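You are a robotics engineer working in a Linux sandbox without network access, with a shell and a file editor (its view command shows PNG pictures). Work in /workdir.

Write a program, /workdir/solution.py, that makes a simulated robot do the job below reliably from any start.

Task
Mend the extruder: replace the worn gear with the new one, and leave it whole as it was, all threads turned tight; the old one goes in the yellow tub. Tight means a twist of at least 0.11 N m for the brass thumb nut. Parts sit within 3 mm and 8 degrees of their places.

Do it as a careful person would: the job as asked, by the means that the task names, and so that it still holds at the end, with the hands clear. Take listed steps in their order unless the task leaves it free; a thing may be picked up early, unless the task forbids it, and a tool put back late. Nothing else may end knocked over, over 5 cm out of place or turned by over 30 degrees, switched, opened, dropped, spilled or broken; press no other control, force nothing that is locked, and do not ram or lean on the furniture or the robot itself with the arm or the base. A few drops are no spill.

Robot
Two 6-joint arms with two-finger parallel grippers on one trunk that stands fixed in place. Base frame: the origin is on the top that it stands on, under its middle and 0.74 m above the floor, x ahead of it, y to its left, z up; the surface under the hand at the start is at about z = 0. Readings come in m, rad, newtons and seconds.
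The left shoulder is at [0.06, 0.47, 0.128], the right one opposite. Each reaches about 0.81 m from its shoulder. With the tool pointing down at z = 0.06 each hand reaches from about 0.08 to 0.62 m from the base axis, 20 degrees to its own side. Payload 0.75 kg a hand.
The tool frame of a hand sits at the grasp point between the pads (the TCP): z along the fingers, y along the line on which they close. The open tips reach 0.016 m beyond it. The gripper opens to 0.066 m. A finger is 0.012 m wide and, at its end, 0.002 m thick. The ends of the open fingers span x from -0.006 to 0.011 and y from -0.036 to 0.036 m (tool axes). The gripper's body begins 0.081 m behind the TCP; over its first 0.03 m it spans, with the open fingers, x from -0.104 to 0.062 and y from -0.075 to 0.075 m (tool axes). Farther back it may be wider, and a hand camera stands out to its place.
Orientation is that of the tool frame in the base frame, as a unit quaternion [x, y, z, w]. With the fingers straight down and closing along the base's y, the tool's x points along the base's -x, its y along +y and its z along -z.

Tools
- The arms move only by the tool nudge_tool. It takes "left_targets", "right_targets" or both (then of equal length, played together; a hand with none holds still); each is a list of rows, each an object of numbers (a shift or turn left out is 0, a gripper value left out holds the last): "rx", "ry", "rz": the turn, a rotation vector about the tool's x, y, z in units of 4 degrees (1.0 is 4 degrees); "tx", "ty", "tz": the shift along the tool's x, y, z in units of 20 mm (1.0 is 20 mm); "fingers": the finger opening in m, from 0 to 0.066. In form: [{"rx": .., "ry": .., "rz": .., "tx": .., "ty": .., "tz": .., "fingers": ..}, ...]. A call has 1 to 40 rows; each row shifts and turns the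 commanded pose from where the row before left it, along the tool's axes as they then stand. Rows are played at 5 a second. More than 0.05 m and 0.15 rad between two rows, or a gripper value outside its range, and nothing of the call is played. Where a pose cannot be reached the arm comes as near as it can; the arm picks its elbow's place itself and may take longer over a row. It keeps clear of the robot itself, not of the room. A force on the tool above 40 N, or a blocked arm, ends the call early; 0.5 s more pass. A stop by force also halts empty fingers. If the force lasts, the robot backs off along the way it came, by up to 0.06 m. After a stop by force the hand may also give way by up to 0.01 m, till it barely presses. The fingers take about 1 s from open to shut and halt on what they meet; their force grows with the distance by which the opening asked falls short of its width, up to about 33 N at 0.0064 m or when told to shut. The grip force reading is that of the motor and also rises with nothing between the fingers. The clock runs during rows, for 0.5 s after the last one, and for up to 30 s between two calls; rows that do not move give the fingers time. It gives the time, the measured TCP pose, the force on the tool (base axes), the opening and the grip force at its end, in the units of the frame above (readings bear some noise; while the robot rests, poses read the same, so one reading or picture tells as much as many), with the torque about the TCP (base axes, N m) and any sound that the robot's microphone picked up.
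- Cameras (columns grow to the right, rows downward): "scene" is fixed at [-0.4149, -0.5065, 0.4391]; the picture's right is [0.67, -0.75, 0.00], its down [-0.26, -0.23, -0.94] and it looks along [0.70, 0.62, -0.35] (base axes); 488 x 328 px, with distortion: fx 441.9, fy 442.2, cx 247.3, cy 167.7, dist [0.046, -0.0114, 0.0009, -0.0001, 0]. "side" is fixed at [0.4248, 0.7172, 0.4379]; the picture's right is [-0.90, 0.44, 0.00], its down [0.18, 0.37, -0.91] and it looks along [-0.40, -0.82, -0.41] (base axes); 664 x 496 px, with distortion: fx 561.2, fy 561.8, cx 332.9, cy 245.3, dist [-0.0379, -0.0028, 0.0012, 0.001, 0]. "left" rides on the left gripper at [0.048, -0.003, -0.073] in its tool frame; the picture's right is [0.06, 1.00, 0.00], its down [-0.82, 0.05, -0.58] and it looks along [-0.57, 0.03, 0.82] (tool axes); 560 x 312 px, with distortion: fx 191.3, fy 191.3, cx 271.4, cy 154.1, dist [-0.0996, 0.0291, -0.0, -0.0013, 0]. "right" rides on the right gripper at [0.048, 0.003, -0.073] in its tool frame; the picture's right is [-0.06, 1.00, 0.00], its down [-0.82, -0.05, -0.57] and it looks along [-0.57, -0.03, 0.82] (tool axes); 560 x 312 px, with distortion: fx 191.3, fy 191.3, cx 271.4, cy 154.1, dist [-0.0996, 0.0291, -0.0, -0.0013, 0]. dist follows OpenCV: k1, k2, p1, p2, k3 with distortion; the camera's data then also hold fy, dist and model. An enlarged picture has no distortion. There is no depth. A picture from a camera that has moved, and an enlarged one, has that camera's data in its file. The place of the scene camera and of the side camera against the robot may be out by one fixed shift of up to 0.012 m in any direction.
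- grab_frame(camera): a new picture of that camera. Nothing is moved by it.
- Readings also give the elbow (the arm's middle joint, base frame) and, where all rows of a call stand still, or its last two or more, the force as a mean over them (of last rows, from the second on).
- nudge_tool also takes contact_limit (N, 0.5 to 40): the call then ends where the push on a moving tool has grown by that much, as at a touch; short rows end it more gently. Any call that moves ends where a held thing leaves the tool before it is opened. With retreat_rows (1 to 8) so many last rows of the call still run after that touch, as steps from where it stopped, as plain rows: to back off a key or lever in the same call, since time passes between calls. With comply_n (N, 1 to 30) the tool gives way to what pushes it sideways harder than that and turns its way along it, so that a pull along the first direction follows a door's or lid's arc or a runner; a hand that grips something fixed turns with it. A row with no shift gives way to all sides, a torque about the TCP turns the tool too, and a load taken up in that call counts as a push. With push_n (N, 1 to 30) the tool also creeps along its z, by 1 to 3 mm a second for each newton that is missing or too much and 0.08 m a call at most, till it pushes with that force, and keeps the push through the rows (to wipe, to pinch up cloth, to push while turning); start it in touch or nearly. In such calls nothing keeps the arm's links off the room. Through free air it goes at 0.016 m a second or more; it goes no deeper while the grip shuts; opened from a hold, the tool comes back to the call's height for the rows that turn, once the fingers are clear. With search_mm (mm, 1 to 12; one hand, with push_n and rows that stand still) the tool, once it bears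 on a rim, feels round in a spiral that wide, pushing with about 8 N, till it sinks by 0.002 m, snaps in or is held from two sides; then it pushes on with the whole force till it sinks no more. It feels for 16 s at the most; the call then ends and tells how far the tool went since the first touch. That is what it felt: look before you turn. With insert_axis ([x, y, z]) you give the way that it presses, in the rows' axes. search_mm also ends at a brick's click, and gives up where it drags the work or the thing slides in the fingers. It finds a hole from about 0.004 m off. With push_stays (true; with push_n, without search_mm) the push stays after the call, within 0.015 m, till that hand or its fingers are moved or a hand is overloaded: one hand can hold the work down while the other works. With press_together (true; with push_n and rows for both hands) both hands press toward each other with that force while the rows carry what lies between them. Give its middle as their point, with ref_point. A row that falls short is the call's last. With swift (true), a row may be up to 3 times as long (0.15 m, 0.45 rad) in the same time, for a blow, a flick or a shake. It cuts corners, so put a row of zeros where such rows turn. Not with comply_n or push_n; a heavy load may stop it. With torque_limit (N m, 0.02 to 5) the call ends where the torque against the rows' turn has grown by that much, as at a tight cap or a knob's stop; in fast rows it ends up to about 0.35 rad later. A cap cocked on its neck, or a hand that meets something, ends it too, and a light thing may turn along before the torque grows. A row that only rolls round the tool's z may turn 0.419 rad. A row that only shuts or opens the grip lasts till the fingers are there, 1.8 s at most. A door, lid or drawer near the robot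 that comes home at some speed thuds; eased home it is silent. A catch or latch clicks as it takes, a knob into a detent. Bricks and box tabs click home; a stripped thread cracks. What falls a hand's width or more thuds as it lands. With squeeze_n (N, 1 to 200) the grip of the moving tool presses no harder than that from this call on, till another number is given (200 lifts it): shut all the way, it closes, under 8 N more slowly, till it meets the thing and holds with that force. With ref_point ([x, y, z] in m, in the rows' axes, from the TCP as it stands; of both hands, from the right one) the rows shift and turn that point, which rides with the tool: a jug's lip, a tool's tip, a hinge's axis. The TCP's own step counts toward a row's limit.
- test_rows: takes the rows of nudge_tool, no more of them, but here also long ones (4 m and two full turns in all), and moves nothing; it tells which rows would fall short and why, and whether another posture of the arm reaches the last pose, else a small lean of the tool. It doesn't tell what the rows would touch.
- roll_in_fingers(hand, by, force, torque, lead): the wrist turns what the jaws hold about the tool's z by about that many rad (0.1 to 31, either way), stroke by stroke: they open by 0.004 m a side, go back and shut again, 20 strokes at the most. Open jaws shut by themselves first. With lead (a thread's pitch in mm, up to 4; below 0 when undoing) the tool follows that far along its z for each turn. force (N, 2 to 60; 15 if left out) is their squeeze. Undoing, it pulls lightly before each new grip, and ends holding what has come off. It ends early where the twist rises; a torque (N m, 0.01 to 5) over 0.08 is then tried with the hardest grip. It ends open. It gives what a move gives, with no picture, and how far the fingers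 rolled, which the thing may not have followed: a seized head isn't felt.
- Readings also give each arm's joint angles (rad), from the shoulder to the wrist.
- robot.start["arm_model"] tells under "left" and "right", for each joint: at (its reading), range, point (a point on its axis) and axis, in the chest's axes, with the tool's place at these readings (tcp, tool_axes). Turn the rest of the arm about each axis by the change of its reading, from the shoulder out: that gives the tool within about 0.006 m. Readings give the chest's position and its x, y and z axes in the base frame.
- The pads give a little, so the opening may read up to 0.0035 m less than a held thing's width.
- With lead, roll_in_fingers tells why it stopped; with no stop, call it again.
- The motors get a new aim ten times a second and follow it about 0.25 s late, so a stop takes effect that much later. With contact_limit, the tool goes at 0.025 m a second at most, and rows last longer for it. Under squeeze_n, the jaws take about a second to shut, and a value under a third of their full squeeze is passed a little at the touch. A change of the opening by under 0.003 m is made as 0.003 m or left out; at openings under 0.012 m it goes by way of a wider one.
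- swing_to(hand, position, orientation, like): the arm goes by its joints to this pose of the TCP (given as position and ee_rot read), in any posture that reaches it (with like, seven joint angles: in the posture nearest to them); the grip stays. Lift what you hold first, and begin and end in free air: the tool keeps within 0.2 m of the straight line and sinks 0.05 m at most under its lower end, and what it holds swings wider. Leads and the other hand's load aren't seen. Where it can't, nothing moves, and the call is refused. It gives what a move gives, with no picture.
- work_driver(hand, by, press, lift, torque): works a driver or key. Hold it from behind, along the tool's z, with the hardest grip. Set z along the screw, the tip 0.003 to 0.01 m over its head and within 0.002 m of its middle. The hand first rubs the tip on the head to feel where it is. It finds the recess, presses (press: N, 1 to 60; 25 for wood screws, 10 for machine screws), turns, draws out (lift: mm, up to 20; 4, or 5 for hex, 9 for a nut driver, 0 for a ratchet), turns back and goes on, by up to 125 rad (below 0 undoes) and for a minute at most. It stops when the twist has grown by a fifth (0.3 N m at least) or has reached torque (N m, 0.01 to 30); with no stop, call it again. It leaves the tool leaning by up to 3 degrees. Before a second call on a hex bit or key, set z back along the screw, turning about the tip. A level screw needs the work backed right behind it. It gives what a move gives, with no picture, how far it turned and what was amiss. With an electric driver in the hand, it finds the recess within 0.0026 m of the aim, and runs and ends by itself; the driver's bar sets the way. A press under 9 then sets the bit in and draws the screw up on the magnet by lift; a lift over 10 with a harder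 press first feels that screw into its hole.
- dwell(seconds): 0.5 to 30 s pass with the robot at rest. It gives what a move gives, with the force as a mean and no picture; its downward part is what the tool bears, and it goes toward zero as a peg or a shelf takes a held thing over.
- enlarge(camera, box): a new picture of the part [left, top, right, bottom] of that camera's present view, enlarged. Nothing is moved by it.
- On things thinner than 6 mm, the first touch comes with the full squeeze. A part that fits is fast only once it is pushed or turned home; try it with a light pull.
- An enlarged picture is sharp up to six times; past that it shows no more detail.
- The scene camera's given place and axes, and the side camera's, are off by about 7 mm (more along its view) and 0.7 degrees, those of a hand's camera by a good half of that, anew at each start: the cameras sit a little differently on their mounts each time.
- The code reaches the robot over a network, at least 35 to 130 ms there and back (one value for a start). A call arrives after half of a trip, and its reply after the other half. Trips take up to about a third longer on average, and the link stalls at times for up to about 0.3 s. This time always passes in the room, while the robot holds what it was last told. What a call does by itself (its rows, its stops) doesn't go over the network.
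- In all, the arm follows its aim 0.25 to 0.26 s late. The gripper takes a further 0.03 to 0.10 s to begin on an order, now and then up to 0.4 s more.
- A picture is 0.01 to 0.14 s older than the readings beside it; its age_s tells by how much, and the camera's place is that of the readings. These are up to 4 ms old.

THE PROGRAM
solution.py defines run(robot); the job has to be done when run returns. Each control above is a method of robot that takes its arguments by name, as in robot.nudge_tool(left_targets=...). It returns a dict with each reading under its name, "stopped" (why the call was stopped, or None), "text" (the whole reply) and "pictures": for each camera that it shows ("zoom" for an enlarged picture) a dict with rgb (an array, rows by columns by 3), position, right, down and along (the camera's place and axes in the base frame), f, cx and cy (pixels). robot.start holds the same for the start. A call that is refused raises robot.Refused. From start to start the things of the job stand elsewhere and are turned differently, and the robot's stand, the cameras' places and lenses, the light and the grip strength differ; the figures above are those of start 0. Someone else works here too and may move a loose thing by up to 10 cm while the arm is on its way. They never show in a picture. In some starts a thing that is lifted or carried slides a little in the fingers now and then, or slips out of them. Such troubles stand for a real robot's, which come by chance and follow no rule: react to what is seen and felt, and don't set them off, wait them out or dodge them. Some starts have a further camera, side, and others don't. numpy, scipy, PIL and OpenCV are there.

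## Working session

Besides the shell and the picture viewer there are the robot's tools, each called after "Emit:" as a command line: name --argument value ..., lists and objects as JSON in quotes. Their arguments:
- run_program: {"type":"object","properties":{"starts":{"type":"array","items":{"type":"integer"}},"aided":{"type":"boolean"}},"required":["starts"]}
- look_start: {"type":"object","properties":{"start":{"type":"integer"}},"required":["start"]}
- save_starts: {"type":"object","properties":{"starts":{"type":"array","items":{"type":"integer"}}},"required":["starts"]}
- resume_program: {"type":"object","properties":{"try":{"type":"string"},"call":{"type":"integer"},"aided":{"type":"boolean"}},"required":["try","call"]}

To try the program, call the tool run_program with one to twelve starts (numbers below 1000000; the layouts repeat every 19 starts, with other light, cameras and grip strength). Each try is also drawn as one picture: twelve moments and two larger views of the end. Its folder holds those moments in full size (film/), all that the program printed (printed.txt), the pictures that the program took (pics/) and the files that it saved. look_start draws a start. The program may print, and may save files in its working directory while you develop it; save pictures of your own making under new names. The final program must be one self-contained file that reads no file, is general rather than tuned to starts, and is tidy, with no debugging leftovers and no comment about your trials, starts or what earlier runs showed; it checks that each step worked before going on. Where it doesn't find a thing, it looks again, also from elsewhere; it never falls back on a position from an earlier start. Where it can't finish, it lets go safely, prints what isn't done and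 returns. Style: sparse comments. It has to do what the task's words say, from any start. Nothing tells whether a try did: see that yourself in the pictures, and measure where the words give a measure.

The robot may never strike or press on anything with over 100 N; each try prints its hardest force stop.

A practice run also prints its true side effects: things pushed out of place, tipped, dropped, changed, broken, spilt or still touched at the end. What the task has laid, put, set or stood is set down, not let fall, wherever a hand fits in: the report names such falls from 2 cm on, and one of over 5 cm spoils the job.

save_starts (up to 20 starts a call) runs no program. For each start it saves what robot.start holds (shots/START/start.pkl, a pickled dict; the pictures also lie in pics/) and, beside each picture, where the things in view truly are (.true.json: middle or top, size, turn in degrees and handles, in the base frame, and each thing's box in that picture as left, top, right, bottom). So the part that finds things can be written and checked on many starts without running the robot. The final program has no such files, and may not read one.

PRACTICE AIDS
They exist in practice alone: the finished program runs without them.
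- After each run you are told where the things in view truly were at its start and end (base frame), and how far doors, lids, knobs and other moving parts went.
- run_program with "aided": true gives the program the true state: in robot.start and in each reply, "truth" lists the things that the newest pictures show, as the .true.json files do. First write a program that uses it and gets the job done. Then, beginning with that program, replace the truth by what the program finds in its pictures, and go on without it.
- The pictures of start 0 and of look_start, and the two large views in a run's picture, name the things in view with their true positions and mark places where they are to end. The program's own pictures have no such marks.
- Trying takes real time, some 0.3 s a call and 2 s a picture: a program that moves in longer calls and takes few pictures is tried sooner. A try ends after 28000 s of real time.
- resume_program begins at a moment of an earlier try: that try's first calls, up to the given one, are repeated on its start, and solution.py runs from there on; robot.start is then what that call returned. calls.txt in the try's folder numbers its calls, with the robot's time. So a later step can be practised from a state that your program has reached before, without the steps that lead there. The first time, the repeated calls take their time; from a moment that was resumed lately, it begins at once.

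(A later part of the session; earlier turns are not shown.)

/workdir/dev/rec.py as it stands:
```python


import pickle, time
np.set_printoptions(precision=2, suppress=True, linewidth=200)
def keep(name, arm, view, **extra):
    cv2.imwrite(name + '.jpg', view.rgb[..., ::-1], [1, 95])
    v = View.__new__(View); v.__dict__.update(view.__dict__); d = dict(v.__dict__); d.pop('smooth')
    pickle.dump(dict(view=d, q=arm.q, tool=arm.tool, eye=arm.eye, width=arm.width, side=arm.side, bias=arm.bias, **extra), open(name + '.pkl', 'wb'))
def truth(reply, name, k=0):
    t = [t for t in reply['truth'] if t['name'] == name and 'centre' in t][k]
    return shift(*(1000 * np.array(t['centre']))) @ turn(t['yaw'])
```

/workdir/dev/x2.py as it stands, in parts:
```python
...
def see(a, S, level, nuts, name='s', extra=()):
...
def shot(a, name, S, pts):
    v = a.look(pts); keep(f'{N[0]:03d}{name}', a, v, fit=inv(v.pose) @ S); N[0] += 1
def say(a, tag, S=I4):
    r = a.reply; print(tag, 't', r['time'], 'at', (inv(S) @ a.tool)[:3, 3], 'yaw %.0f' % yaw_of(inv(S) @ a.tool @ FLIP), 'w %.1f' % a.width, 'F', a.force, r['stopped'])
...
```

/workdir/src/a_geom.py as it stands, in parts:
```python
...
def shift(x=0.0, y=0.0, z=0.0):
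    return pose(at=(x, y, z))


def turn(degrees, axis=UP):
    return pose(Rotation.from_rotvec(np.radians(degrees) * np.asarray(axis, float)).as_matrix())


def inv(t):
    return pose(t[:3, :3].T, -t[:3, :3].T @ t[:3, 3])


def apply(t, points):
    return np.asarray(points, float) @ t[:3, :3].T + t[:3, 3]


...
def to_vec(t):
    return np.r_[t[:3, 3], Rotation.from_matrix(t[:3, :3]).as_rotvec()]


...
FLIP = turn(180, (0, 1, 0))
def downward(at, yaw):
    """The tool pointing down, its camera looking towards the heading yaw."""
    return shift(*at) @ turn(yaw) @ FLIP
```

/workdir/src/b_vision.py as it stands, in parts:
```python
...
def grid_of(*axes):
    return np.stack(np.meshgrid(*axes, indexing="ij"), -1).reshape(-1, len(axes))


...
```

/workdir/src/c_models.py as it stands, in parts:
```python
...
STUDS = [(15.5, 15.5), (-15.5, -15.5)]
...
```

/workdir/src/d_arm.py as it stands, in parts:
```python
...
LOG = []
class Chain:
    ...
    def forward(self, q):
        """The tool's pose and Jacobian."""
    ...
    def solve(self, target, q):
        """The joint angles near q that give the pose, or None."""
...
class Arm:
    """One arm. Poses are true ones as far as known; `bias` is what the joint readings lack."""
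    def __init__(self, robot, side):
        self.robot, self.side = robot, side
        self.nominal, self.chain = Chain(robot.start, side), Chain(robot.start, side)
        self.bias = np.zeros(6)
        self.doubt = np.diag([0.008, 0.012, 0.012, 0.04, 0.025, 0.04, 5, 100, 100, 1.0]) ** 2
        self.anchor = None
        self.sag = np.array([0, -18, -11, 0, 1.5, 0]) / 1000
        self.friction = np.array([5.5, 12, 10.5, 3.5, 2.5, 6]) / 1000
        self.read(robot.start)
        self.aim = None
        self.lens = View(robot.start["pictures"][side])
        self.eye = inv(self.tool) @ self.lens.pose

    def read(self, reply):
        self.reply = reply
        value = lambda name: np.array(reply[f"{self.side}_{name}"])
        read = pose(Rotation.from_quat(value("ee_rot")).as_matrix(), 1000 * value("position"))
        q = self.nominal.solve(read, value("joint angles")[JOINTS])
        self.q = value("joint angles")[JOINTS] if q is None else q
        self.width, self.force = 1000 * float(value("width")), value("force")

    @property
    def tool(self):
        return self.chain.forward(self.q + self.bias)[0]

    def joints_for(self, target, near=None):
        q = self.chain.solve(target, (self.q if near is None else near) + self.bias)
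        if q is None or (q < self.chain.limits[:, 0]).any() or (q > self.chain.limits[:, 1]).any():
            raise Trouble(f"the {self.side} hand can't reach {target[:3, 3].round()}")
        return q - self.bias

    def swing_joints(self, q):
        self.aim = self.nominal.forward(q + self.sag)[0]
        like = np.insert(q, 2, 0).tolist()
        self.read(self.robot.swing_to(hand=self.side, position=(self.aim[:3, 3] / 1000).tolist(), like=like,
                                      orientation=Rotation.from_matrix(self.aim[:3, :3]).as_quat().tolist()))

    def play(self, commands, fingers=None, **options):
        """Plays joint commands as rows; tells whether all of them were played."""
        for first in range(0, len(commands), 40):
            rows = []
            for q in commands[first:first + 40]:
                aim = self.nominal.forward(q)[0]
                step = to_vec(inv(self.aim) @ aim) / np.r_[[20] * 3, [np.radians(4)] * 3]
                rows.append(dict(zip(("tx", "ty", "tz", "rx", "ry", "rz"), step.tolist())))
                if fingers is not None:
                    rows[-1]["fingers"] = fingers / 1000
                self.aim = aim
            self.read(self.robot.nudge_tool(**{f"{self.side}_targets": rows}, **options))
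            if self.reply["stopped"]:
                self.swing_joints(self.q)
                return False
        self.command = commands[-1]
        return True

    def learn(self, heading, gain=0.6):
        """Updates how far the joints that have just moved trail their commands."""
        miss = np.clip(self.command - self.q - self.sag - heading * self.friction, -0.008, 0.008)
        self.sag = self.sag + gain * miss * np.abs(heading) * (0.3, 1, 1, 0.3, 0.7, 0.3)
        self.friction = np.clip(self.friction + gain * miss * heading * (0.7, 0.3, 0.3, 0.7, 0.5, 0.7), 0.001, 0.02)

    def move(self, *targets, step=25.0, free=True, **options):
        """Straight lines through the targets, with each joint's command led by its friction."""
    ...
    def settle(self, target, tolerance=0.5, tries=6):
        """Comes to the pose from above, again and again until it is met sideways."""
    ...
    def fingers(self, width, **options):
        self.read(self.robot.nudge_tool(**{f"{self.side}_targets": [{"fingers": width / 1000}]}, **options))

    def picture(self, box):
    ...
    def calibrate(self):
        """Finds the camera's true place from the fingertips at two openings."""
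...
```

View /workdir/pics/m.png

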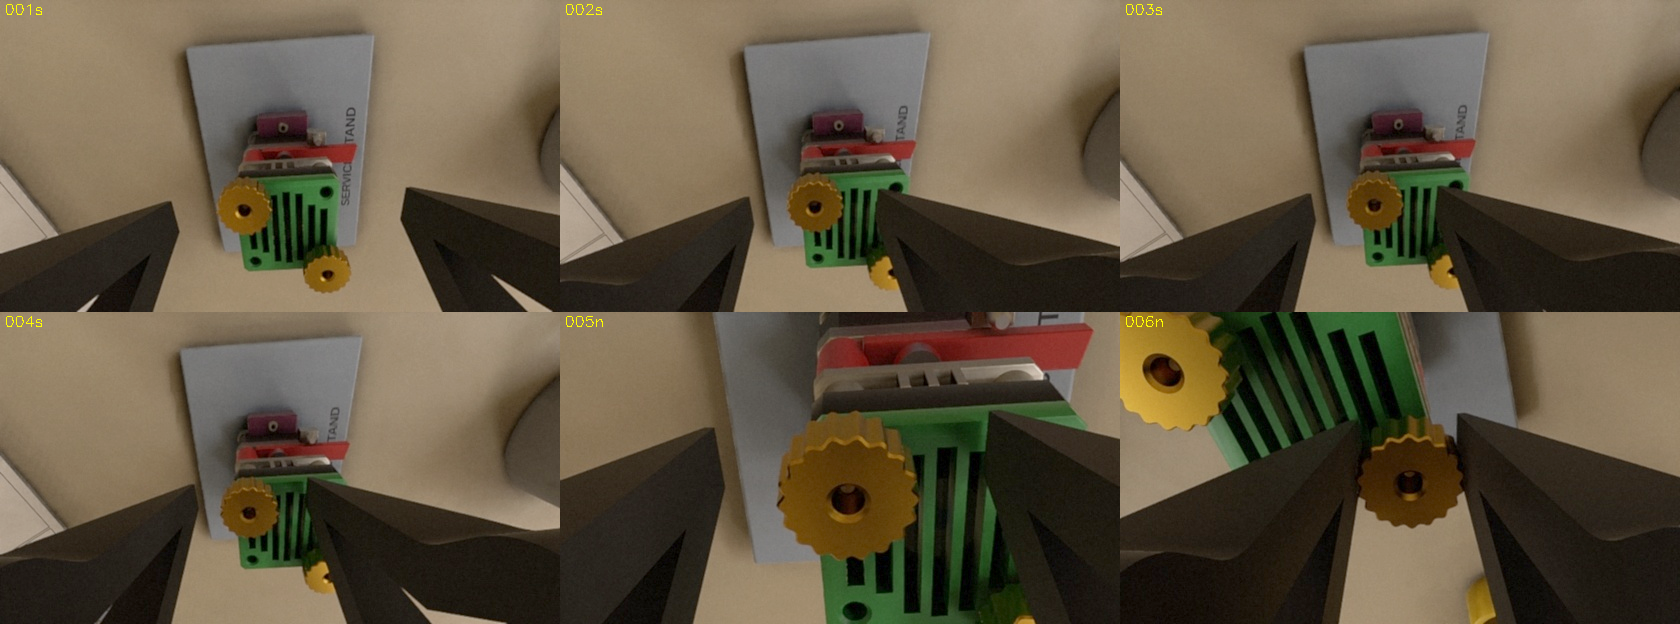

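View /workdir/runs/010_start4/film.png

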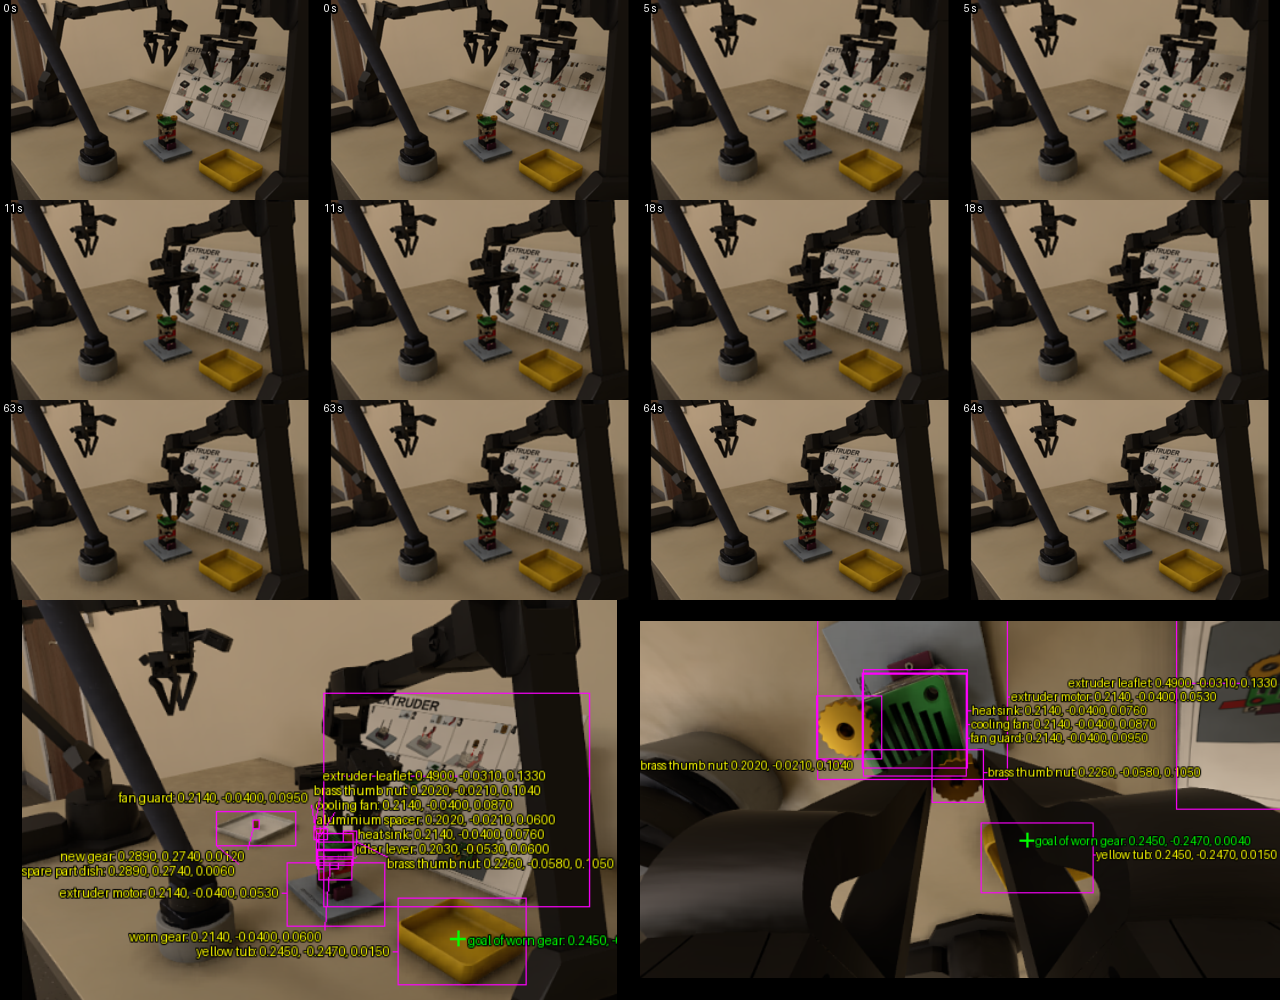

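```bash
cd /workdir; cat > solution.py <<'E'
import numpy as np
def run(robot):
    print(list(robot.start))
    def show(tag, r):
        p = robot.grab_frame(camera='right')
        n = [(t['centre'], t['yaw']) for t in p['truth'] if t['name'] in ('brass thumb nut', 'extruder motor')]
        print(tag, 't', r['time'], 'J6', r['right_joint angles'][6], 'z', r['right_position'], 'w', r['right_width'], 'T', r['right_wrist_torque'][2], 'F', r['right_force'], n)
        print('   |', ' / '.join(l for l in r['text'].split('\n') if not l.startswith(('left_', 'right_', 'time', 'chest', 'truth')))[:500])
    show('start', robot.start)
    show('a', robot.roll_in_fingers(hand='right', by=-1.0))
    show('b', robot.roll_in_fingers(hand='right', by=-1.0, force=30))
    show('c', robot.roll_in_fingers(hand='right', by=-3.0, force=30))
    show('d', robot.roll_in_fingers(hand='right', by=3.0, lead=0.7))
    show('e', robot.roll_in_fingers(hand='right', by=6.0, lead=0.7, torque=0.14))
E
```

```text
(no output)
```

Emit:
resume_program --try "010_start4" --call 19 --aided true

```text
start 4: the program ran to its end; ended at 211 s after 11 calls; force stops 0; side effects: none; picture: runs/011_start4/film.png
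truly, at the start (base frame, m): extruder motor middle [0.214, -0.04, 0.053], turned -102.0 degrees; idler lever middle [0.203, -0.053, 0.06], turned -102.0 degrees; aluminium spacer middle [0.202, -0.021, 0.06], turned -102.0 degrees; heat sink middle [0.214, -0.04, 0.076], turned -102.0 degrees; cooling fan middle [0.214, -0.04, 0.087], turned -102.0 degrees; fan guard middle [0.214, -0.04, 0.095], turned -102.0 degrees; new gear middle [0.289, 0.274, 0.012], turned -80.0 degrees; brass thumb nut middle [0.202, -0.021, 0.104], turned -102.0 degrees; brass thumb nut middle [0.226, -0.058, 0.104], turned -102.0 degrees; worn gear middle [0.214, -0.04, 0.06], turned -102.0 degrees; yellow tub top [0.245, -0.247, 0.004], turned -95.0 degrees; yellow tub middle [0.245, -0.247, 0.015], turned -95.0 degrees; extruder leaflet middle [0.49, -0.031, 0.133], turned -88.0 degrees; spare part dish middle [0.289, 0.274, 0.006], turned -80.0 degrees; teal t-shirt middle [0.407, -0.552, 0.048], its own corners (two of the hem, then the upper outer ends) [[0.313, -0.561, 0.007], [0.417, -0.534, 0.006], [0.326, -0.682, 0.016], [0.338, -0.493, 0.005]], the middle of its top edge [0.517, -0.585, 0.009], 12% lying open
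truly, at the end (base frame, m): extruder motor middle [0.214, -0.04, 0.053], turned -102.0 degrees; idler lever middle [0.203, -0.053, 0.06], turned -102.0 degrees; aluminium spacer middle [0.202, -0.021, 0.06], turned -102.0 degrees; heat sink middle [0.214, -0.04, 0.076], turned -102.0 degrees; cooling fan middle [0.214, -0.04, 0.087], turned -102.0 degrees; fan guard middle [0.214, -0.04, 0.095], turned -102.0 degrees; new gear middle [0.289, 0.274, 0.012], turned -80.0 degrees; brass thumb nut middle [0.202, -0.021, 0.104], turned -102.0 degrees; brass thumb nut middle [0.226, -0.058, 0.104], turned -148.0 degrees; worn gear middle [0.214, -0.04, 0.06], turned -102.0 degrees; yellow tub top [0.245, -0.247, 0.004], turned -95.0 degrees; yellow tub middle [0.245, -0.247, 0.015], turned -95.0 degrees; extruder leaflet middle [0.49, -0.031, 0.133], turned -88.0 degrees; spare part dish middle [0.289, 0.274, 0.006], turned -80.0 degrees
['stopped', 'text', 'time', 'left_position', 'left_ee_rot', 'left_force', 'left_wrist_torque', 'left_width', 'left_gripper_force', 'left_joint angles', 'left_elbow', 'right_position', 'right_ee_rot', 'right_force', 'right_wrist_torque', 'right_width', 'right_gripper_force', 'right_joint angles', 'right_elbow', 'chest position', 'chest axes', '3.25 times; it has an f, cx and cy of its own', 'truth', 'pictures', 'arm_model']
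start t 18.3 J6 -0.166 z [0.2297, -0.0614, 0.1126] w 0.04 T -0.12 F [0.1, 2.4, 4.2] [([0.214, -0.04, 0.053], -102.0), ([0.202, -0.021, 0.104], -102.0), ([0.226, -0.058, 0.104], -102.0)]
   | 3.25 times; it has an f, cx and cy of its own
a t 48.0 J6 -2.353 z [0.2286, -0.0632, 0.1117] w 0.0191 T -0.12 F [-0.5, -2.9, 0.8] [([0.214, -0.04, 0.053], -102.0), ([0.202, -0.021, 0.104], -102.0), ([0.226, -0.058, 0.104], -53.0)]
   | fingers rolled: -0.908 / strokes: 4 / stopped: the arm has no room for the strokes
b t 79.1 J6 -3.058 z [0.2301, -0.0624, 0.112] w 0.0184 T -0.05 F [2.2, 3.3, 2.1] [([0.214, -0.04, 0.053], -102.0), ([0.202, -0.021, 0.104], -102.0), ([0.226, -0.058, 0.104], -51.0)]
   | fingers rolled: -0.035 / strokes: 3 / stopped: the arm has no room for the strokes
c t 145.8 J6 -3.056 z [0.2298, -0.0605, 0.1129] w 0.0661 T -0.07 F [0.6, 0.1, 2.1] [([0.214, -0.04, 0.053], -102.0), ([0.202, -0.021, 0.104], -102.0), ([0.226, -0.058, 0.104], -51.0)]
   | fingers rolled: -0.052 / strokes: 3
d t 205.8 J6 1.227 z [0.2248, -0.0603, 0.1243] w 0.0661 T -0.01 F [-1.9, -3.5, -1.9] [([0.214, -0.04, 0.053], -102.0), ([0.202, -0.021, 0.104], -102.0), ([0.226, -0.058, 0.104], -148.0)]
   | stopped: the force on the tool changed by as much as was asked; the commanded pose is now the measured one / fingers rolled: 2.409 / strokes: 4
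e t 211.0 J6 1.232 z [0.2242, -0.0624, 0.1252] w 0.0 T 0.09 F [-1.3, -5.2, -1.2] [([0.214, -0.04, 0.053], -102.0), ([0.202, -0.021, 0.104], -102.0), ([0.226, -0.058, 0.104], -148.0)]
   | fingers rolled: 0.0 / strokes: 0 / stopped: the jaws are shut, and hold nothing
```

```bash
cd /workdir; cat > solution.py <<'E'
import numpy as np
def run(robot):
    st = {'cmd': robot.start['right_joint angles'][6]}
    def show(tag, r, pic=True):
        n = [(t['centre'][2], t['yaw']) for t in robot.grab_frame(camera='right')['truth'] if t['name'] in ('brass thumb nut', 'extruder motor') and abs(t['centre'][0]-0.202)>0.005] if pic else ''
        j = r['right_joint angles'][6]
        print(tag, r['time'], 'J6 %.0f' % np.degrees(j), 'lag %.0f' % (1000*(st['cmd']-j)), 'z', r['right_position'][2], 'w', r['right_width'], 'T', r['right_wrist_torque'][2], 'Fz', r['right_force'][2], n, r['stopped'] or '', r.get('sound', ''))
    def roll(deg, hold=0, **kw):
        n = int(abs(deg) / 23.5) + 1
        st['cmd'] += np.radians(deg)
        return robot.nudge_tool(right_targets=[{'rz': deg / 4 / n}] * n + [{'rz': 0.0}] * hold, **kw)
    def grip(w): return robot.nudge_tool(right_targets=[{'fingers': w}])
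    show('free+', roll(10)); show('free-', roll(-10)); show('free-', roll(-5, 3))
    show('grip', grip(0.0))
    for i in range(6): show('undo', roll(-2))
    for i in range(3): show('undo', roll(-10))
    show('undo', roll(-100))
    for k in range(3):
        show('open', grip(0.028), 0); show('back', roll(300), 0); show('grip', grip(0.0), 0); show('undo', roll(-300))
    for k in range(3):
        show('do', roll(300)); show('open', grip(0.028), 0); show('back', roll(-300), 0); grip(0.0)
    show('do', roll(100))
    for i in range(22): show('do', roll(6))
E
```

```text
(no output)
```

Emit:
resume_program --try "010_start4" --call 19 --aided true

```text
start 4: the program ran to its end; ended at 112 s after 104 calls; force stops 0; side effects: none; picture: runs/012_start4/film.png
truly, at the start (base frame, m): extruder motor middle [0.214, -0.04, 0.053], turned -102.0 degrees; idler lever middle [0.203, -0.053, 0.06], turned -102.0 degrees; aluminium spacer middle [0.202, -0.021, 0.06], turned -102.0 degrees; heat sink middle [0.214, -0.04, 0.076], turned -102.0 degrees; cooling fan middle [0.214, -0.04, 0.087], turned -102.0 degrees; fan guard middle [0.214, -0.04, 0.095], turned -102.0 degrees; new gear middle [0.289, 0.274, 0.012], turned -80.0 degrees; brass thumb nut middle [0.202, -0.021, 0.104], turned -102.0 degrees; brass thumb nut middle [0.226, -0.058, 0.104], turned -102.0 degrees; worn gear middle [0.214, -0.04, 0.06], turned -102.0 degrees; yellow tub top [0.245, -0.247, 0.004], turned -95.0 degrees; yellow tub middle [0.245, -0.247, 0.015], turned -95.0 degrees; extruder leaflet middle [0.49, -0.031, 0.133], turned -88.0 degrees; spare part dish middle [0.289, 0.274, 0.006], turned -80.0 degrees; teal t-shirt middle [0.407, -0.552,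 0.048], its own corners (two of the hem, then the upper outer ends) [[0.313, -0.561, 0.007], [0.417, -0.534, 0.006], [0.326, -0.682, 0.016], [0.338, -0.493, 0.005]], the middle of its top edge [0.517, -0.585, 0.009], 12% lying open
truly, at the end (base frame, m): extruder motor middle [0.233, -0.02, 0.053], turned -94.0 degrees; idler lever middle [0.225, -0.035, 0.06], turned -94.0 degrees; aluminium spacer middle [0.219, -0.003, 0.06], turned -94.0 degrees; heat sink middle [0.233, -0.02, 0.076], turned -94.0 degrees; cooling fan middle [0.233, -0.02, 0.087], turned -94.0 degrees; fan guard middle [0.233, -0.02, 0.095], turned -94.0 degrees; new gear middle [0.289, 0.274, 0.012], turned -80.0 degrees; brass thumb nut middle [0.219, -0.003, 0.104], turned -94.0 degrees; brass thumb nut middle [0.247, -0.037, 0.104], turned -54.0 degrees; worn gear middle [0.233, -0.02, 0.06], turned -95.0 degrees; yellow tub top [0.245, -0.247, 0.004], turned -95.0 degrees; yellow tub middle [0.245, -0.247, 0.015], turned -95.0 degrees; extruder leaflet middle [0.49, -0.031, 0.133], turned -88.0 degrees; spare part dish middle [0.289, 0.274, 0.006], turned -80.0 degrees
, -95.0), (0.104, -94.0), (0.105, -14.0)]  
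open 84.1 J6 143 lag 13 z 0.1084 w 0.0274 T 0.04 Fz 2.9   
back 87.3 J6 -156 lag -11 z 0.1084 w 0.0281 T -0.07 Fz 0.0   
do 90.2 J6 -58 lag 23 z 0.1081 w 0.0 T 0.12 Fz -0.1 [(0.053, -94.0), (0.104, -94.0), (0.104, -54.0)]  
do 91.2 J6 -51 lag 13 z 0.1081 w 0.0 T 0.14 Fz 0.0 [(0.053, -94.0), (0.104, -94.0), (0.104, -54.0)]  
do 92.1 J6 -45 lag 17 z 0.1078 w 0.0 T 0.12 Fz 2.3 [(0.053, -94.0), (0.104, -94.0), (0.104, -54.0)]  
do 93.0 J6 -39 lag 16 z 0.108 w 0.0 T 0.14 Fz -0.8 [(0.053, -94.0), (0.104, -94.0), (0.104, -54.0)]  
do 94.0 J6 -33 lag 12 z 0.108 w 0.0 T 0.1 Fz 0.0 [(0.053, -94.0), (0.104, -94.0), (0.104, -54.0)]  
do 95.0 J6 -28 lag 19 z 0.108 w 0.0 T 0.14 Fz 0.0 [(0.053, -94.0), (0.104, -94.0), (0.104, -54.0)]  
do 96.0 J6 -21 lag 16 z 0.108 w 0.0 T 0.08 Fz 0.2 [(0.053, -94.0), (0.104, -94.0), (0.104, -54.0)]  
do 97.0 J6 -15 lag 12 z 0.108 w 0.0 T 0.11 Fz 0.5 [(0.053, -94.0), (0.104, -94.0), (0.104, -54.0)]  
do 98.0 J6 -9 lag 13 z 0.108 w 0.0 T 0.14 Fz -0.1 [(0.053, -94.0), (0.104, -94.0), (0.104, -54.0)]  
do 98.9 J6 -3 lag 15 z 0.108 w 0.0 T 0.13 Fz 0.7 [(0.053, -94.0), (0.104, -94.0), (0.104, -54.0)]  
do 99.9 J6 3 lag 16 z 0.108 w 0.0 T 0.14 Fz 0.9 [(0.053, -94.0), (0.104, -94.0), (0.104, -54.0)]  
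do 100.9 J6 8 lag 18 z 0.108 w 0.0 T 0.07 Fz 0.8 [(0.053, -94.0), (0.104, -94.0), (0.104, -54.0)]  
do 101.9 J6 15 lag 15 z 0.108 w 0.0 T 0.14 Fz 1.0 [(0.053, -94.0), (0.104, -94.0), (0.104, -54.0)]  
do 102.9 J6 21 lag 14 z 0.1076 w 0.0 T 0.12 Fz 1.2 [(0.053, -94.0), (0.104, -94.0), (0.104, -54.0)]  
do 103.8 J6 27 lag 17 z 0.1078 w 0.0 T 0.13 Fz 0.7 [(0.053, -94.0), (0.104, -94.0), (0.104, -54.0)]  
do 104.8 J6 33 lag 12 z 0.1078 w 0.0 T 0.08 Fz 1.2 [(0.053, -94.0), (0.104, -94.0), (0.104, -54.0)]  
do 105.7 J6 39 lag 15 z 0.1077 w 0.0 T 0.15 Fz -0.5 [(0.053, -94.0), (0.104, -94.0), (0.104, -54.0)]  
do 106.9 J6 45 lag 12 z 0.1077 w 0.0 T 0.09 Fz -0.1 [(0.053, -94.0), (0.104, -94.0), (0.104, -54.0)]  
do 108.0 J6 51 lag 12 z 0.1077 w 0.0 T 0.08 Fz 1.2 [(0.053, -94.0), (0.104, -94.0), (0.104, -54.0)]  
do 108.9 J6 56 lag 17 z 0.1076 w 0.0 T 0.12 Fz 0.6 [(0.053, -94.0), (0.104, -94.0), (0.104, -54.0)]  
do 109.9 J6 62 lag 21 z 0.1076 w 0.0 T 0.15 Fz 0.4 [(0.053, -94.0), (0.104, -94.0), (0.104, -54.0)]  
do 110.9 J6 69 lag 14 z 0.1076 w 0.0 T 0.13 Fz 1.5 [(0.053, -94.0), (0.104, -94.0), (0.104, -54.0)]  
do 111.9 J6 75 lag 16 z 0.1075 w 0.0 T 0.13 Fz 0.5 [(0.053, -94.0), (0.104, -94.0), (0.104, -54.0)]
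```

```bash
cd /workdir; head -38 runs/012_start4/printed.txt
```

```text
free+ 19.2 J6 -0 lag 16 z 0.1109 w 0.04 T 0.08 Fz 2.4 [(0.053, -102.0), (0.104, -102.0)]  
free- 20.1 J6 -9 lag -2 z 0.1104 w 0.04 T -0.07 Fz 3.6 [(0.053, -102.0), (0.104, -102.0)]  
free- 21.7 J6 -14 lag -0 z 0.1101 w 0.04 T -0.2 Fz 4.0 [(0.053, -102.0), (0.104, -102.0)]  
grip 23.1 J6 -15 lag 4 z 0.1104 w 0.0187 T -0.1 Fz 5.4 [(0.053, -102.0), (0.104, -103.0)]  
undo 24.0 J6 -16 lag -9 z 0.1104 w 0.0187 T -0.2 Fz 1.5 [(0.053, -102.0), (0.104, -101.0)]  
undo 25.0 J6 -18 lag -2 z 0.1104 w 0.0187 T -0.18 Fz 5.5 [(0.053, -102.0), (0.104, -99.0)]  
undo 26.0 J6 -20 lag -9 z 0.1104 w 0.0187 T -0.2 Fz 3.2 [(0.053, -102.0), (0.104, -97.0)]  
undo 26.9 J6 -22 lag -9 z 0.1104 w 0.0187 T -0.18 Fz 2.3 [(0.053, -102.0), (0.104, -95.0)]  
undo 27.9 J6 -24 lag -9 z 0.1104 w 0.0187 T -0.21 Fz 2.8 [(0.053, -102.0), (0.104, -93.0)]  
undo 28.8 J6 -26 lag -7 z 0.1104 w 0.0187 T -0.19 Fz 2.1 [(0.053, -102.0), (0.104, -91.0)]  
undo 29.8 J6 -36 lag -10 z 0.1104 w 0.0187 T -0.16 Fz 1.0 [(0.053, -102.0), (0.104, -82.0)]  
undo 30.7 J6 -46 lag -6 z 0.1104 w 0.0187 T -0.15 Fz -0.3 [(0.053, -102.0), (0.104, -71.0)]  
undo 31.7 J6 -56 lag -5 z 0.1105 w 0.0187 T -0.12 Fz -0.6 [(0.053, -102.0), (0.104, -61.0)]  
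undo 33.4 J6 -156 lag -6 z 0.1106 w 0.0187 T -0.11 Fz 5.4 [(0.053, -102.0), (0.105, 39.0)]  
open 34.4 J6 -157 lag 3 z 0.1105 w 0.0284 T -0.09 Fz 7.3   
back 37.6 J6 142 lag 22 z 0.1083 w 0.0281 T 0.24 Fz -0.1   
grip 38.9 J6 143 lag 6 z 0.1082 w 0.0 T 0.08 Fz 0.2   
undo 42.1 J6 -156 lag -4 z 0.1081 w 0.0 T -0.1 Fz 1.8 [(0.053, -99.0), (0.104, -99.0), (0.105, 70.0)]  
open 43.5 J6 -157 lag 3 z 0.108 w 0.0279 T -0.11 Fz 1.2   
back 46.7 J6 142 lag 22 z 0.1083 w 0.0274 T 0.22 Fz 1.4   
grip 47.9 J6 143 lag 15 z 0.1081 w 0.0 T 0.06 Fz 1.4   
undo 51.2 J6 -156 lag -8 z 0.1078 w 0.0 T -0.07 Fz 1.4 [(0.053, -99.0), (0.104, -99.0), (0.105, -152.0)]  
open 52.5 J6 -157 lag 3 z 0.1077 w 0.0279 T -0.11 Fz 2.2   
back 55.7 J6 142 lag 17 z 0.1078 w 0.0274 T 0.23 Fz 1.7   
grip 57.0 J6 143 lag 8 z 0.1079 w 0.0 T 0.06 Fz 0.3   
undo 60.2 J6 -156 lag -11 z 0.1079 w 0.0 T -0.1 Fz 0.6 [(0.053, -99.0), (0.104, -99.0), (0.105, -9.0)]  
do 63.6 J6 142 lag 19 z 0.1075 w 0.0 T 0.1 Fz 0.5 [(0.053, -99.0), (0.104, -99.0), (0.105, -9.0)]  
open 65.3 J6 143 lag 12 z 0.1081 w 0.027 T 0.04 Fz 3.9   
back 68.5 J6 -156 lag -4 z 0.1084 w 0.0281 T -0.07 Fz -0.1   
do 73.0 J6 142 lag 20 z 0.1079 w 0.0 T 0.13 Fz -0.4 [(0.053, -96.0), (0.104, -95.0), (0.105, 148.0)]  
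open 74.3 J6 143 lag 6 z 0.1082 w 0.0272 T -0.04 Fz 5.5   
back 77.8 J6 -156 lag -2 z 0.1081 w 0.0281 T -0.11 Fz 0.2   
do 82.3 J6 142 lag 19 z 0.108 w 0.0 T 0.1 Fz 1.8 [(0.053, -95.0), (0.104, -94.0), (0.105, -14.0)]  
open 84.1 J6 143 lag 13 z 0.1084 w 0.0274 T 0.04 Fz 2.9   
back 87.3 J6 -156 lag -11 z 0.1084 w 0.0281 T -0.07 Fz 0.0   
do 90.2 J6 -58 lag 23 z 0.1081 w 0.0 T 0.12 Fz -0.1 [(0.053, -94.0), (0.104, -94.0), (0.104, -54.0)]  
do 91.2 J6 -51 lag 13 z 0.1081 w 0.0 T 0.14 Fz 0.0 [(0.053, -94.0), (0.104, -94.0), (0.104, -54.0)]  
do 92.1 J6 -45 lag 17 z 0.1078 w 0.0 T 0.12 Fz 2.3 [(0.053, -94.0), (0.104, -94.0), (0.104, -54.0)]  
```

View /workdir/runs/012_start4/film.png

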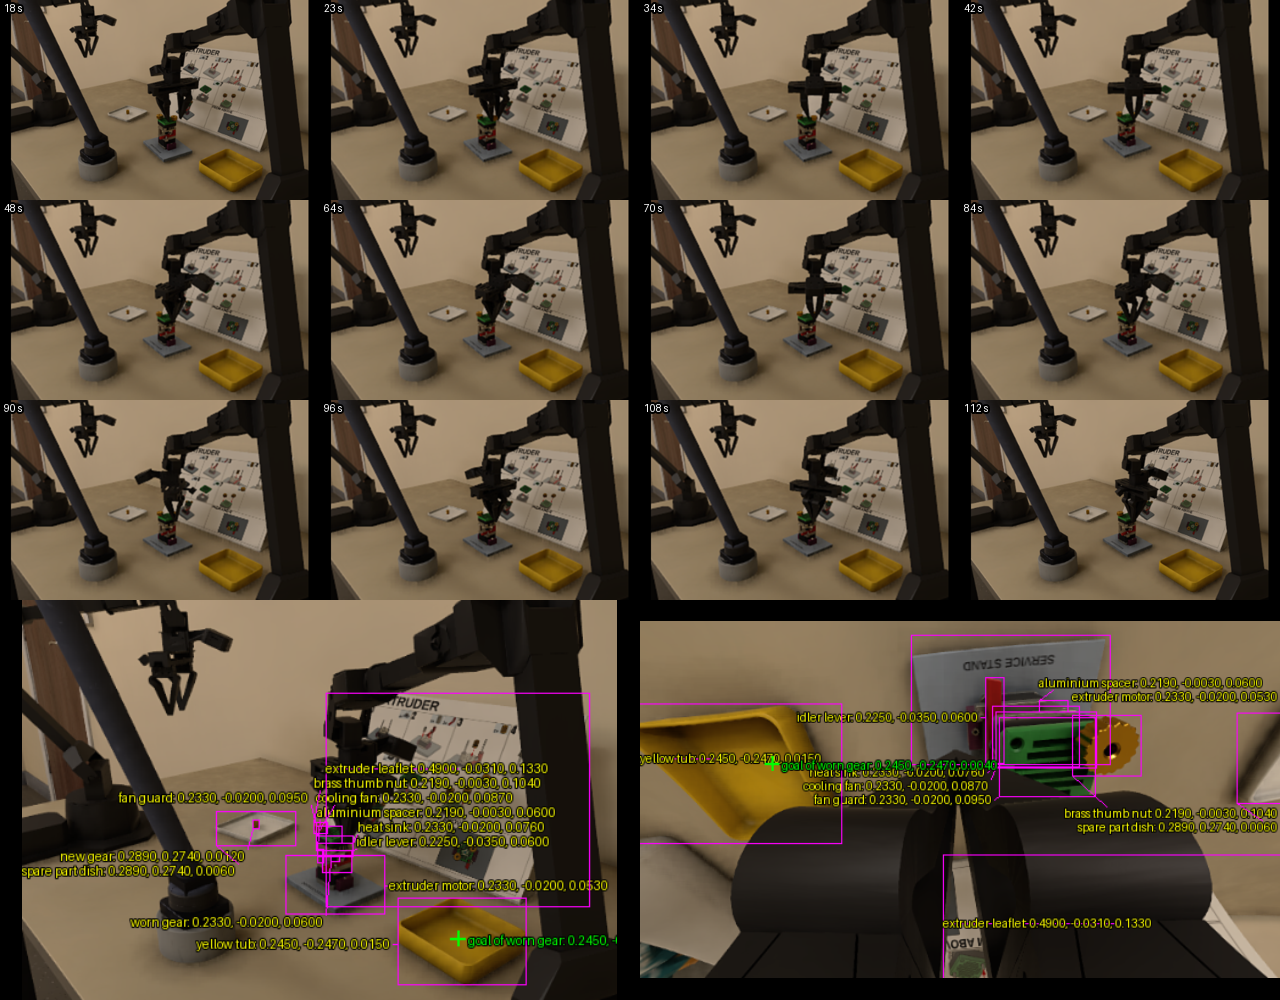

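```bash
cd /workdir; python3 - <<'E'
s=open('src/d_arm.py').read()
a=s.index("    def play(self"); b=s.index("    def learn(self")
s=s[:a]+'''    def rows(self, commands):
        """The rows that lead through these joint commands."""
        rows = []
        for self.command in commands:
            aim = self.nominal.forward(self.command)[0]
            step = to_vec(inv(self.aim) @ aim) / np.r_[[20] * 3, [np.radians(4)] * 3]
            rows.append(dict(zip(("tx", "ty", "tz", "rx", "ry", "rz"), step.tolist())))
            self.aim = aim
        return rows

    def roll_rows(self, degrees, step=23.5):
        count = int(abs(degrees) / step) + 1
        self.aim = self.aim @ turn(degrees)
        self.command = self.nominal.solve(self.aim, self.command + self.roll_sign * np.radians(degrees) * np.eye(6)[5])
        return [{"rz": degrees / 4 / count}] * count

    def rest_rows(self):
        """Takes the push off the joints, which would else creep on."""
        return self.rows([self.q + self.sag])

    def send(self, rows, **options):
        """Plays the rows; tells whether all of them were played."""
        for first in range(0, len(rows), 40):
            self.read(self.robot.nudge_tool(**{f"{self.side}_targets": rows[first:first + 40]}, **options))
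            if self.reply["stopped"]:
                self.swing_joints(self.q)
                return False
        return True

    def play(self, commands, **options):
        return self.send(self.rows(commands), **options)

'''+s[b:]
s=s.replace('''        self.read(self.robot.nudge_tool(**{f"{self.side}_targets": [{"fingers": width / 1000}]}, **options))
''','''        self.send((self.rest_rows() if self.aim is not None else []) + [{"fingers": width / 1000}], **options)
''')
s=s.replace('''        self.aim = self.nominal.forward(q + self.sag)[0]
''','''        self.command = q + self.sag
        self.aim = self.nominal.forward(self.command)[0]
''')
s=s.replace('''        self.anchor = None
''','''        self.anchor = None
        self.roll_sign = np.sign(self.chain.axes[5] @ self.chain.tool[:3, 2])
''',1)
s=s.replace('''self.width, self.force = 1000 * float(value("width")), value("force")''','''self.width, self.force = 1000 * float(value("width")), value("force")
        self.twist = value("wrist_torque") @ read[:3, 2]''')
open('src/d_arm.py','w').write(s)
x=open('dev/x2.py').read()
open('dev/xb.py','w').write(x[:x.index('def run(')])
E
cat > dev/x3.py <<'E'
def tr(robot, a, S0):
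    t = a.reply.get('truth', [])
    return [(np.round((inv(S0) @ shift(*1000 * np.array(n['centre'])))[:3, 3]).astype(int).tolist(), n['yaw']) for n in robot.grab_frame(camera='scene')['truth'] + robot.grab_frame(camera=a.side)['truth'] if n['name'] in ('brass thumb nut', 'extruder motor')][-3:]
def run(robot):
    S = truth(robot.start, 'extruder motor'); S[2, 3] = 0; S0 = S.copy()
    a, b = [Arm(robot, s) for s in ('left', 'right')][::1 if S[1, 3] > 0 else -1]; sg = 1 if a.side == 'left' else -1
    a.calibrate()
    b.swing_joints(b.joints_for(downward((200, -380 * sg, 250), 45 * sg)))
    H = 0 if sg == 1 else 180
    G = lambda x, y, z, back=0, h=H: S @ shift(x, y, z) @ turn(h) @ shift(-back) @ FLIP
    a.swing_joints(a.joints_for(G(0, 0, 200, 90)))
    S = see(a, S, 3, [0, 1]); a.move(G(0, 0, 150, 20)); S = see(a, S, 3, [0, 1])
    nuts = [0, 1]
    i = 0; x, y = STUDS[i]
    a.fingers(38)
    a.move(G(x, y, 140)); r0 = 150 - np.degrees(a.q[5]) * a.roll_sign
    a.send(a.rest_rows() + a.roll_rows(r0)); h = H - r0
    S = see(a, S, 3, nuts); print(a.settle(G(x, y, 132, 0, h), 0.7, 8)); S = see(a, S, 3, nuts); say(a, 'hover', S)
    z = 119.5
    for k in range(14):
        a.move(G(x, y, z, 0, h), step=4); say(a, 'down', S); z0 = a.tool[2, 3]
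        a.fingers(0); w = a.width
        a.send(a.roll_rows(-300)); say(a, 'rolled', S); T = a.twist
        z1 = a.tool[2, 3]
        a.move(shift(z=3) @ a.tool, step=2, free=False); z2 = a.tool[2, 3]
        print('stroke', k, 'T %.2f' % T, 'dz %.1f pull %.1f' % (z1 - z0, z2 - z1), a.force, tr(robot, a, S0))
        if z2 - z1 > 2.2:
            a.move(shift(z=3) @ a.tool, step=2, free=False); print('again', a.tool[2, 3] - z2, tr(robot, a, S0))
            if a.tool[2, 3] - z2 > 2: break
        a.send(a.rest_rows() + [{'fingers': 0.038}] + a.roll_rows(300)); say(a, 'back', S)
        shot(a, 'n', S, apply(S, grid_of([x - 22, x + 22], [y - 22, y + 22], [98, 120])))
        S = see(a, S, 3, [1], extra=[(shift(x, y), (-10, -10, 98), (10, 10, 119))]); z = min(z + 0.4, 124)
    shot(a, 'n', S, apply(S, grid_of([x - 22, x + 22], [y - 22, y + 22], [98, 125])))
    a.move(shift(z=20) @ a.tool, step=5)
    shot(a, 'n', S, apply(S, grid_of([x - 22, x + 22], [y - 22, y + 22], [98, 145])))
    pickle.dump((LOG, {k: v for k, v in robot.start.items() if k != 'pictures'}), open('log.pkl', 'wb'))
E
cat src/*.py dev/rec.py dev/xb.py dev/x3.py > solution.py; python3 -c "exec(open('solution.py').read())"
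```

```text
(no output)
```

Emit:
run_program --starts '[4]' --aided true

```text
start 4: the program ran to its end; ended at 106 s after 91 calls; force stops 0; side effects: ex nut1 is still touched; picture: runs/013_start4/film.png
truly, at the start (base frame, m): extruder motor middle [0.214, -0.04, 0.053], turned -102.0 degrees; idler lever middle [0.203, -0.053, 0.06], turned -102.0 degrees; aluminium spacer middle [0.202, -0.021, 0.06], turned -102.0 degrees; heat sink middle [0.214, -0.04, 0.076], turned -102.0 degrees; cooling fan middle [0.214, -0.04, 0.087], turned -102.0 degrees; fan guard middle [0.214, -0.04, 0.095], turned -102.0 degrees; new gear middle [0.289, 0.274, 0.012], turned -80.0 degrees; brass thumb nut middle [0.202, -0.021, 0.104], turned -102.0 degrees; brass thumb nut middle [0.226, -0.058, 0.104], turned -102.0 degrees; worn gear middle [0.214, -0.04, 0.06], turned -102.0 degrees; yellow tub top [0.245, -0.247, 0.004], turned -95.0 degrees; yellow tub middle [0.245, -0.247, 0.015], turned -95.0 degrees; extruder leaflet middle [0.49, -0.031, 0.133], turned -88.0 degrees; spare part dish middle [0.289, 0.274, 0.006], turned -80.0 degrees; teal t-shirt middle [0.407, -0.552, 0.048], its own corners (two of the hem, then the upper outer ends) [[0.313, -0.561, 0.007], [0.417, -0.534, 0.006], [0.326, -0.682, 0.016], [0.338, -0.493, 0.005]], the middle of its top edge [0.517, -0.585, 0.009], 12% lying open
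truly, at the end (base frame, m): extruder motor middle [0.211, -0.051, 0.053], turned -108.0 degrees; idler lever middle [0.199, -0.063, 0.06], turned -108.0 degrees; aluminium spacer middle [0.202, -0.031, 0.06], turned -108.0 degrees; heat sink middle [0.211, -0.051, 0.076], turned -108.0 degrees; cooling fan middle [0.211, -0.051, 0.087], turned -108.0 degrees; fan guard middle [0.211, -0.051, 0.095], turned -108.0 degrees; new gear middle [0.289, 0.274, 0.012], turned -80.0 degrees; brass thumb nut middle [0.202, -0.031, 0.104], turned -108.0 degrees; brass thumb nut middle [0.222, -0.068, 0.141], turned 126.0 degrees; worn gear middle [0.211, -0.051, 0.06], turned -108.0 degrees; yellow tub top [0.245, -0.247, 0.004], turned -95.0 degrees; yellow tub middle [0.245, -0.247, 0.015], turned -95.0 degrees; extruder leaflet middle [0.49, -0.031, 0.133], turned -88.0 degrees; spare part dish middle [0.289, 0.274, 0.006], turned -80.0 degrees
 at [ 14.81  13.79 119.71] yaw 21 w 38.3 F [ 4.6 14.2  0.8] None
rolled t 34.1 at [ 15.31  15.65 120.57] yaw -40 w 18.7 F [-0.6 -2.9 -0.4] None
stroke 1 T 0.11 dz 0.9 pull 0.2 [ -3.4  -9.9 -12.8] [([3, 0, 53], -104.0), ([-13, -16, 105], -104.0), ([18, 14, 106], 137.0)]
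back t 39.4 at [ 17.23  15.35 121.51] yaw 21 w 37.6 F [ 0.2 -0.8 -0.7] None
down t 40.7 at [ 15.49  14.91 120.06] yaw 21 w 37.6 F [ 5.3 12.1  1.2] None
rolled t 45.4 at [ 16.17  15.08 120.86] yaw -40 w 18.7 F [-1.6 -0.6 -0.2] None
stroke 2 T 0.14 dz 0.8 pull -0.0 [ -2.1  -2.4 -13.7] [([4, 0, 53], -105.0), ([-12, -16, 104], -105.0), ([19, 14, 106], 74.0)]
back t 50.5 at [ 15.33  14.34 120.88] yaw 21 w 37.6 F [ 1.8  5.2 -0.4] None
down t 51.8 at [ 16.59  15.12 119.89] yaw 21 w 37.6 F [ 5.7 12.3  0.8] None
rolled t 56.5 at [ 16.58  14.8  120.49] yaw -40 w 18.5 F [0.  0.4 0. ] None
stroke 3 T 0.13 dz 0.6 pull 1.0 [ -5.9 -12.8 -15.3] [([6, -1, 54], -106.0), ([-11, -16, 105], -106.0), ([23, 13, 108], 12.0)]
back t 61.7 at [ 17.74  14.36 122.19] yaw 22 w 38.5 F [0.3 1.6 0.2] None
down t 63.0 at [ 15.88  14.96 121.03] yaw 21 w 38.5 F [ 4.8 13.4  0.6] None
rolled t 67.4 at [ 16.88  15.11 121.39] yaw -40 w 18.7 F [-1.2 -2.4 -0.8] None
stroke 4 T 0.14 dz 0.4 pull 0.5 [ -2.6  -7.  -13. ] [([8, 0, 53], -107.0), ([-8, -14, 104], -107.0), ([25, 14, 108], -49.0)]
back t 72.6 at [ 18.49  15.01 122.53] yaw 21 w 37.6 F [ 0.5  1.2 -1.1] None
down t 73.9 at [ 15.71  14.14 123.06] yaw 21 w 37.6 F [ 5.4 12.8  0.7] None
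rolled t 78.5 at [ 15.79  15.22 123.55] yaw -41 w 18.5 F [1.2 2.  0.7] None
stroke 5 T 0.16 dz 0.5 pull 0.1 [ -3.3  -7.3 -14.2] [([9, 0, 53], -107.0), ([-7, -14, 104], -107.0), ([26, 15, 108], -112.0)]
back t 83.8 at [ 16.61  14.94 124.26] yaw 21 w 37.6 F [ 0.  -0.5 -1.2] None
down t 85.1 at [ 14.68  16.49 123.37] yaw 21 w 37.6 F [3.5 6.4 3. ] None
rolled t 89.8 at [ 16.08  15.02 122.53] yaw -40 w 18.4 F [-1.3 -2.5  0.7] None
stroke 6 T 0.15 dz -0.8 pull 0.8 [ -3.9  -8.4 -11.9] [([11, -1, 53], -108.0), ([-6, -15, 105], -108.0), ([28, 13, 109], -173.0)]
back t 95.3 at [ 17.26  13.37 123.64] yaw 21 w 38.3 F [-0.2 -1.3 -0.2] None
down t 96.5 at [ 15.51  15.03 122.31] yaw 21 w 38.3 F [ 5.3 12.3  0.5] None
rolled t 101.3 at [ 15.09  15.64 122.62] yaw -40 w 18.7 F [-0.7 -2.5  0.4] None
stroke 7 T 0.12 dz 0.3 pull 4.7 [-0.2 -2.  -7.2] [([11, -1, 53], -108.0), ([-6, -14, 104], -108.0), ([27, 14, 114], 126.0)]
again 4.819725970398153 [([11, -1, 53], -108.0), ([-6, -14, 104], -108.0), ([27, 14, 118], 126.0)]
```

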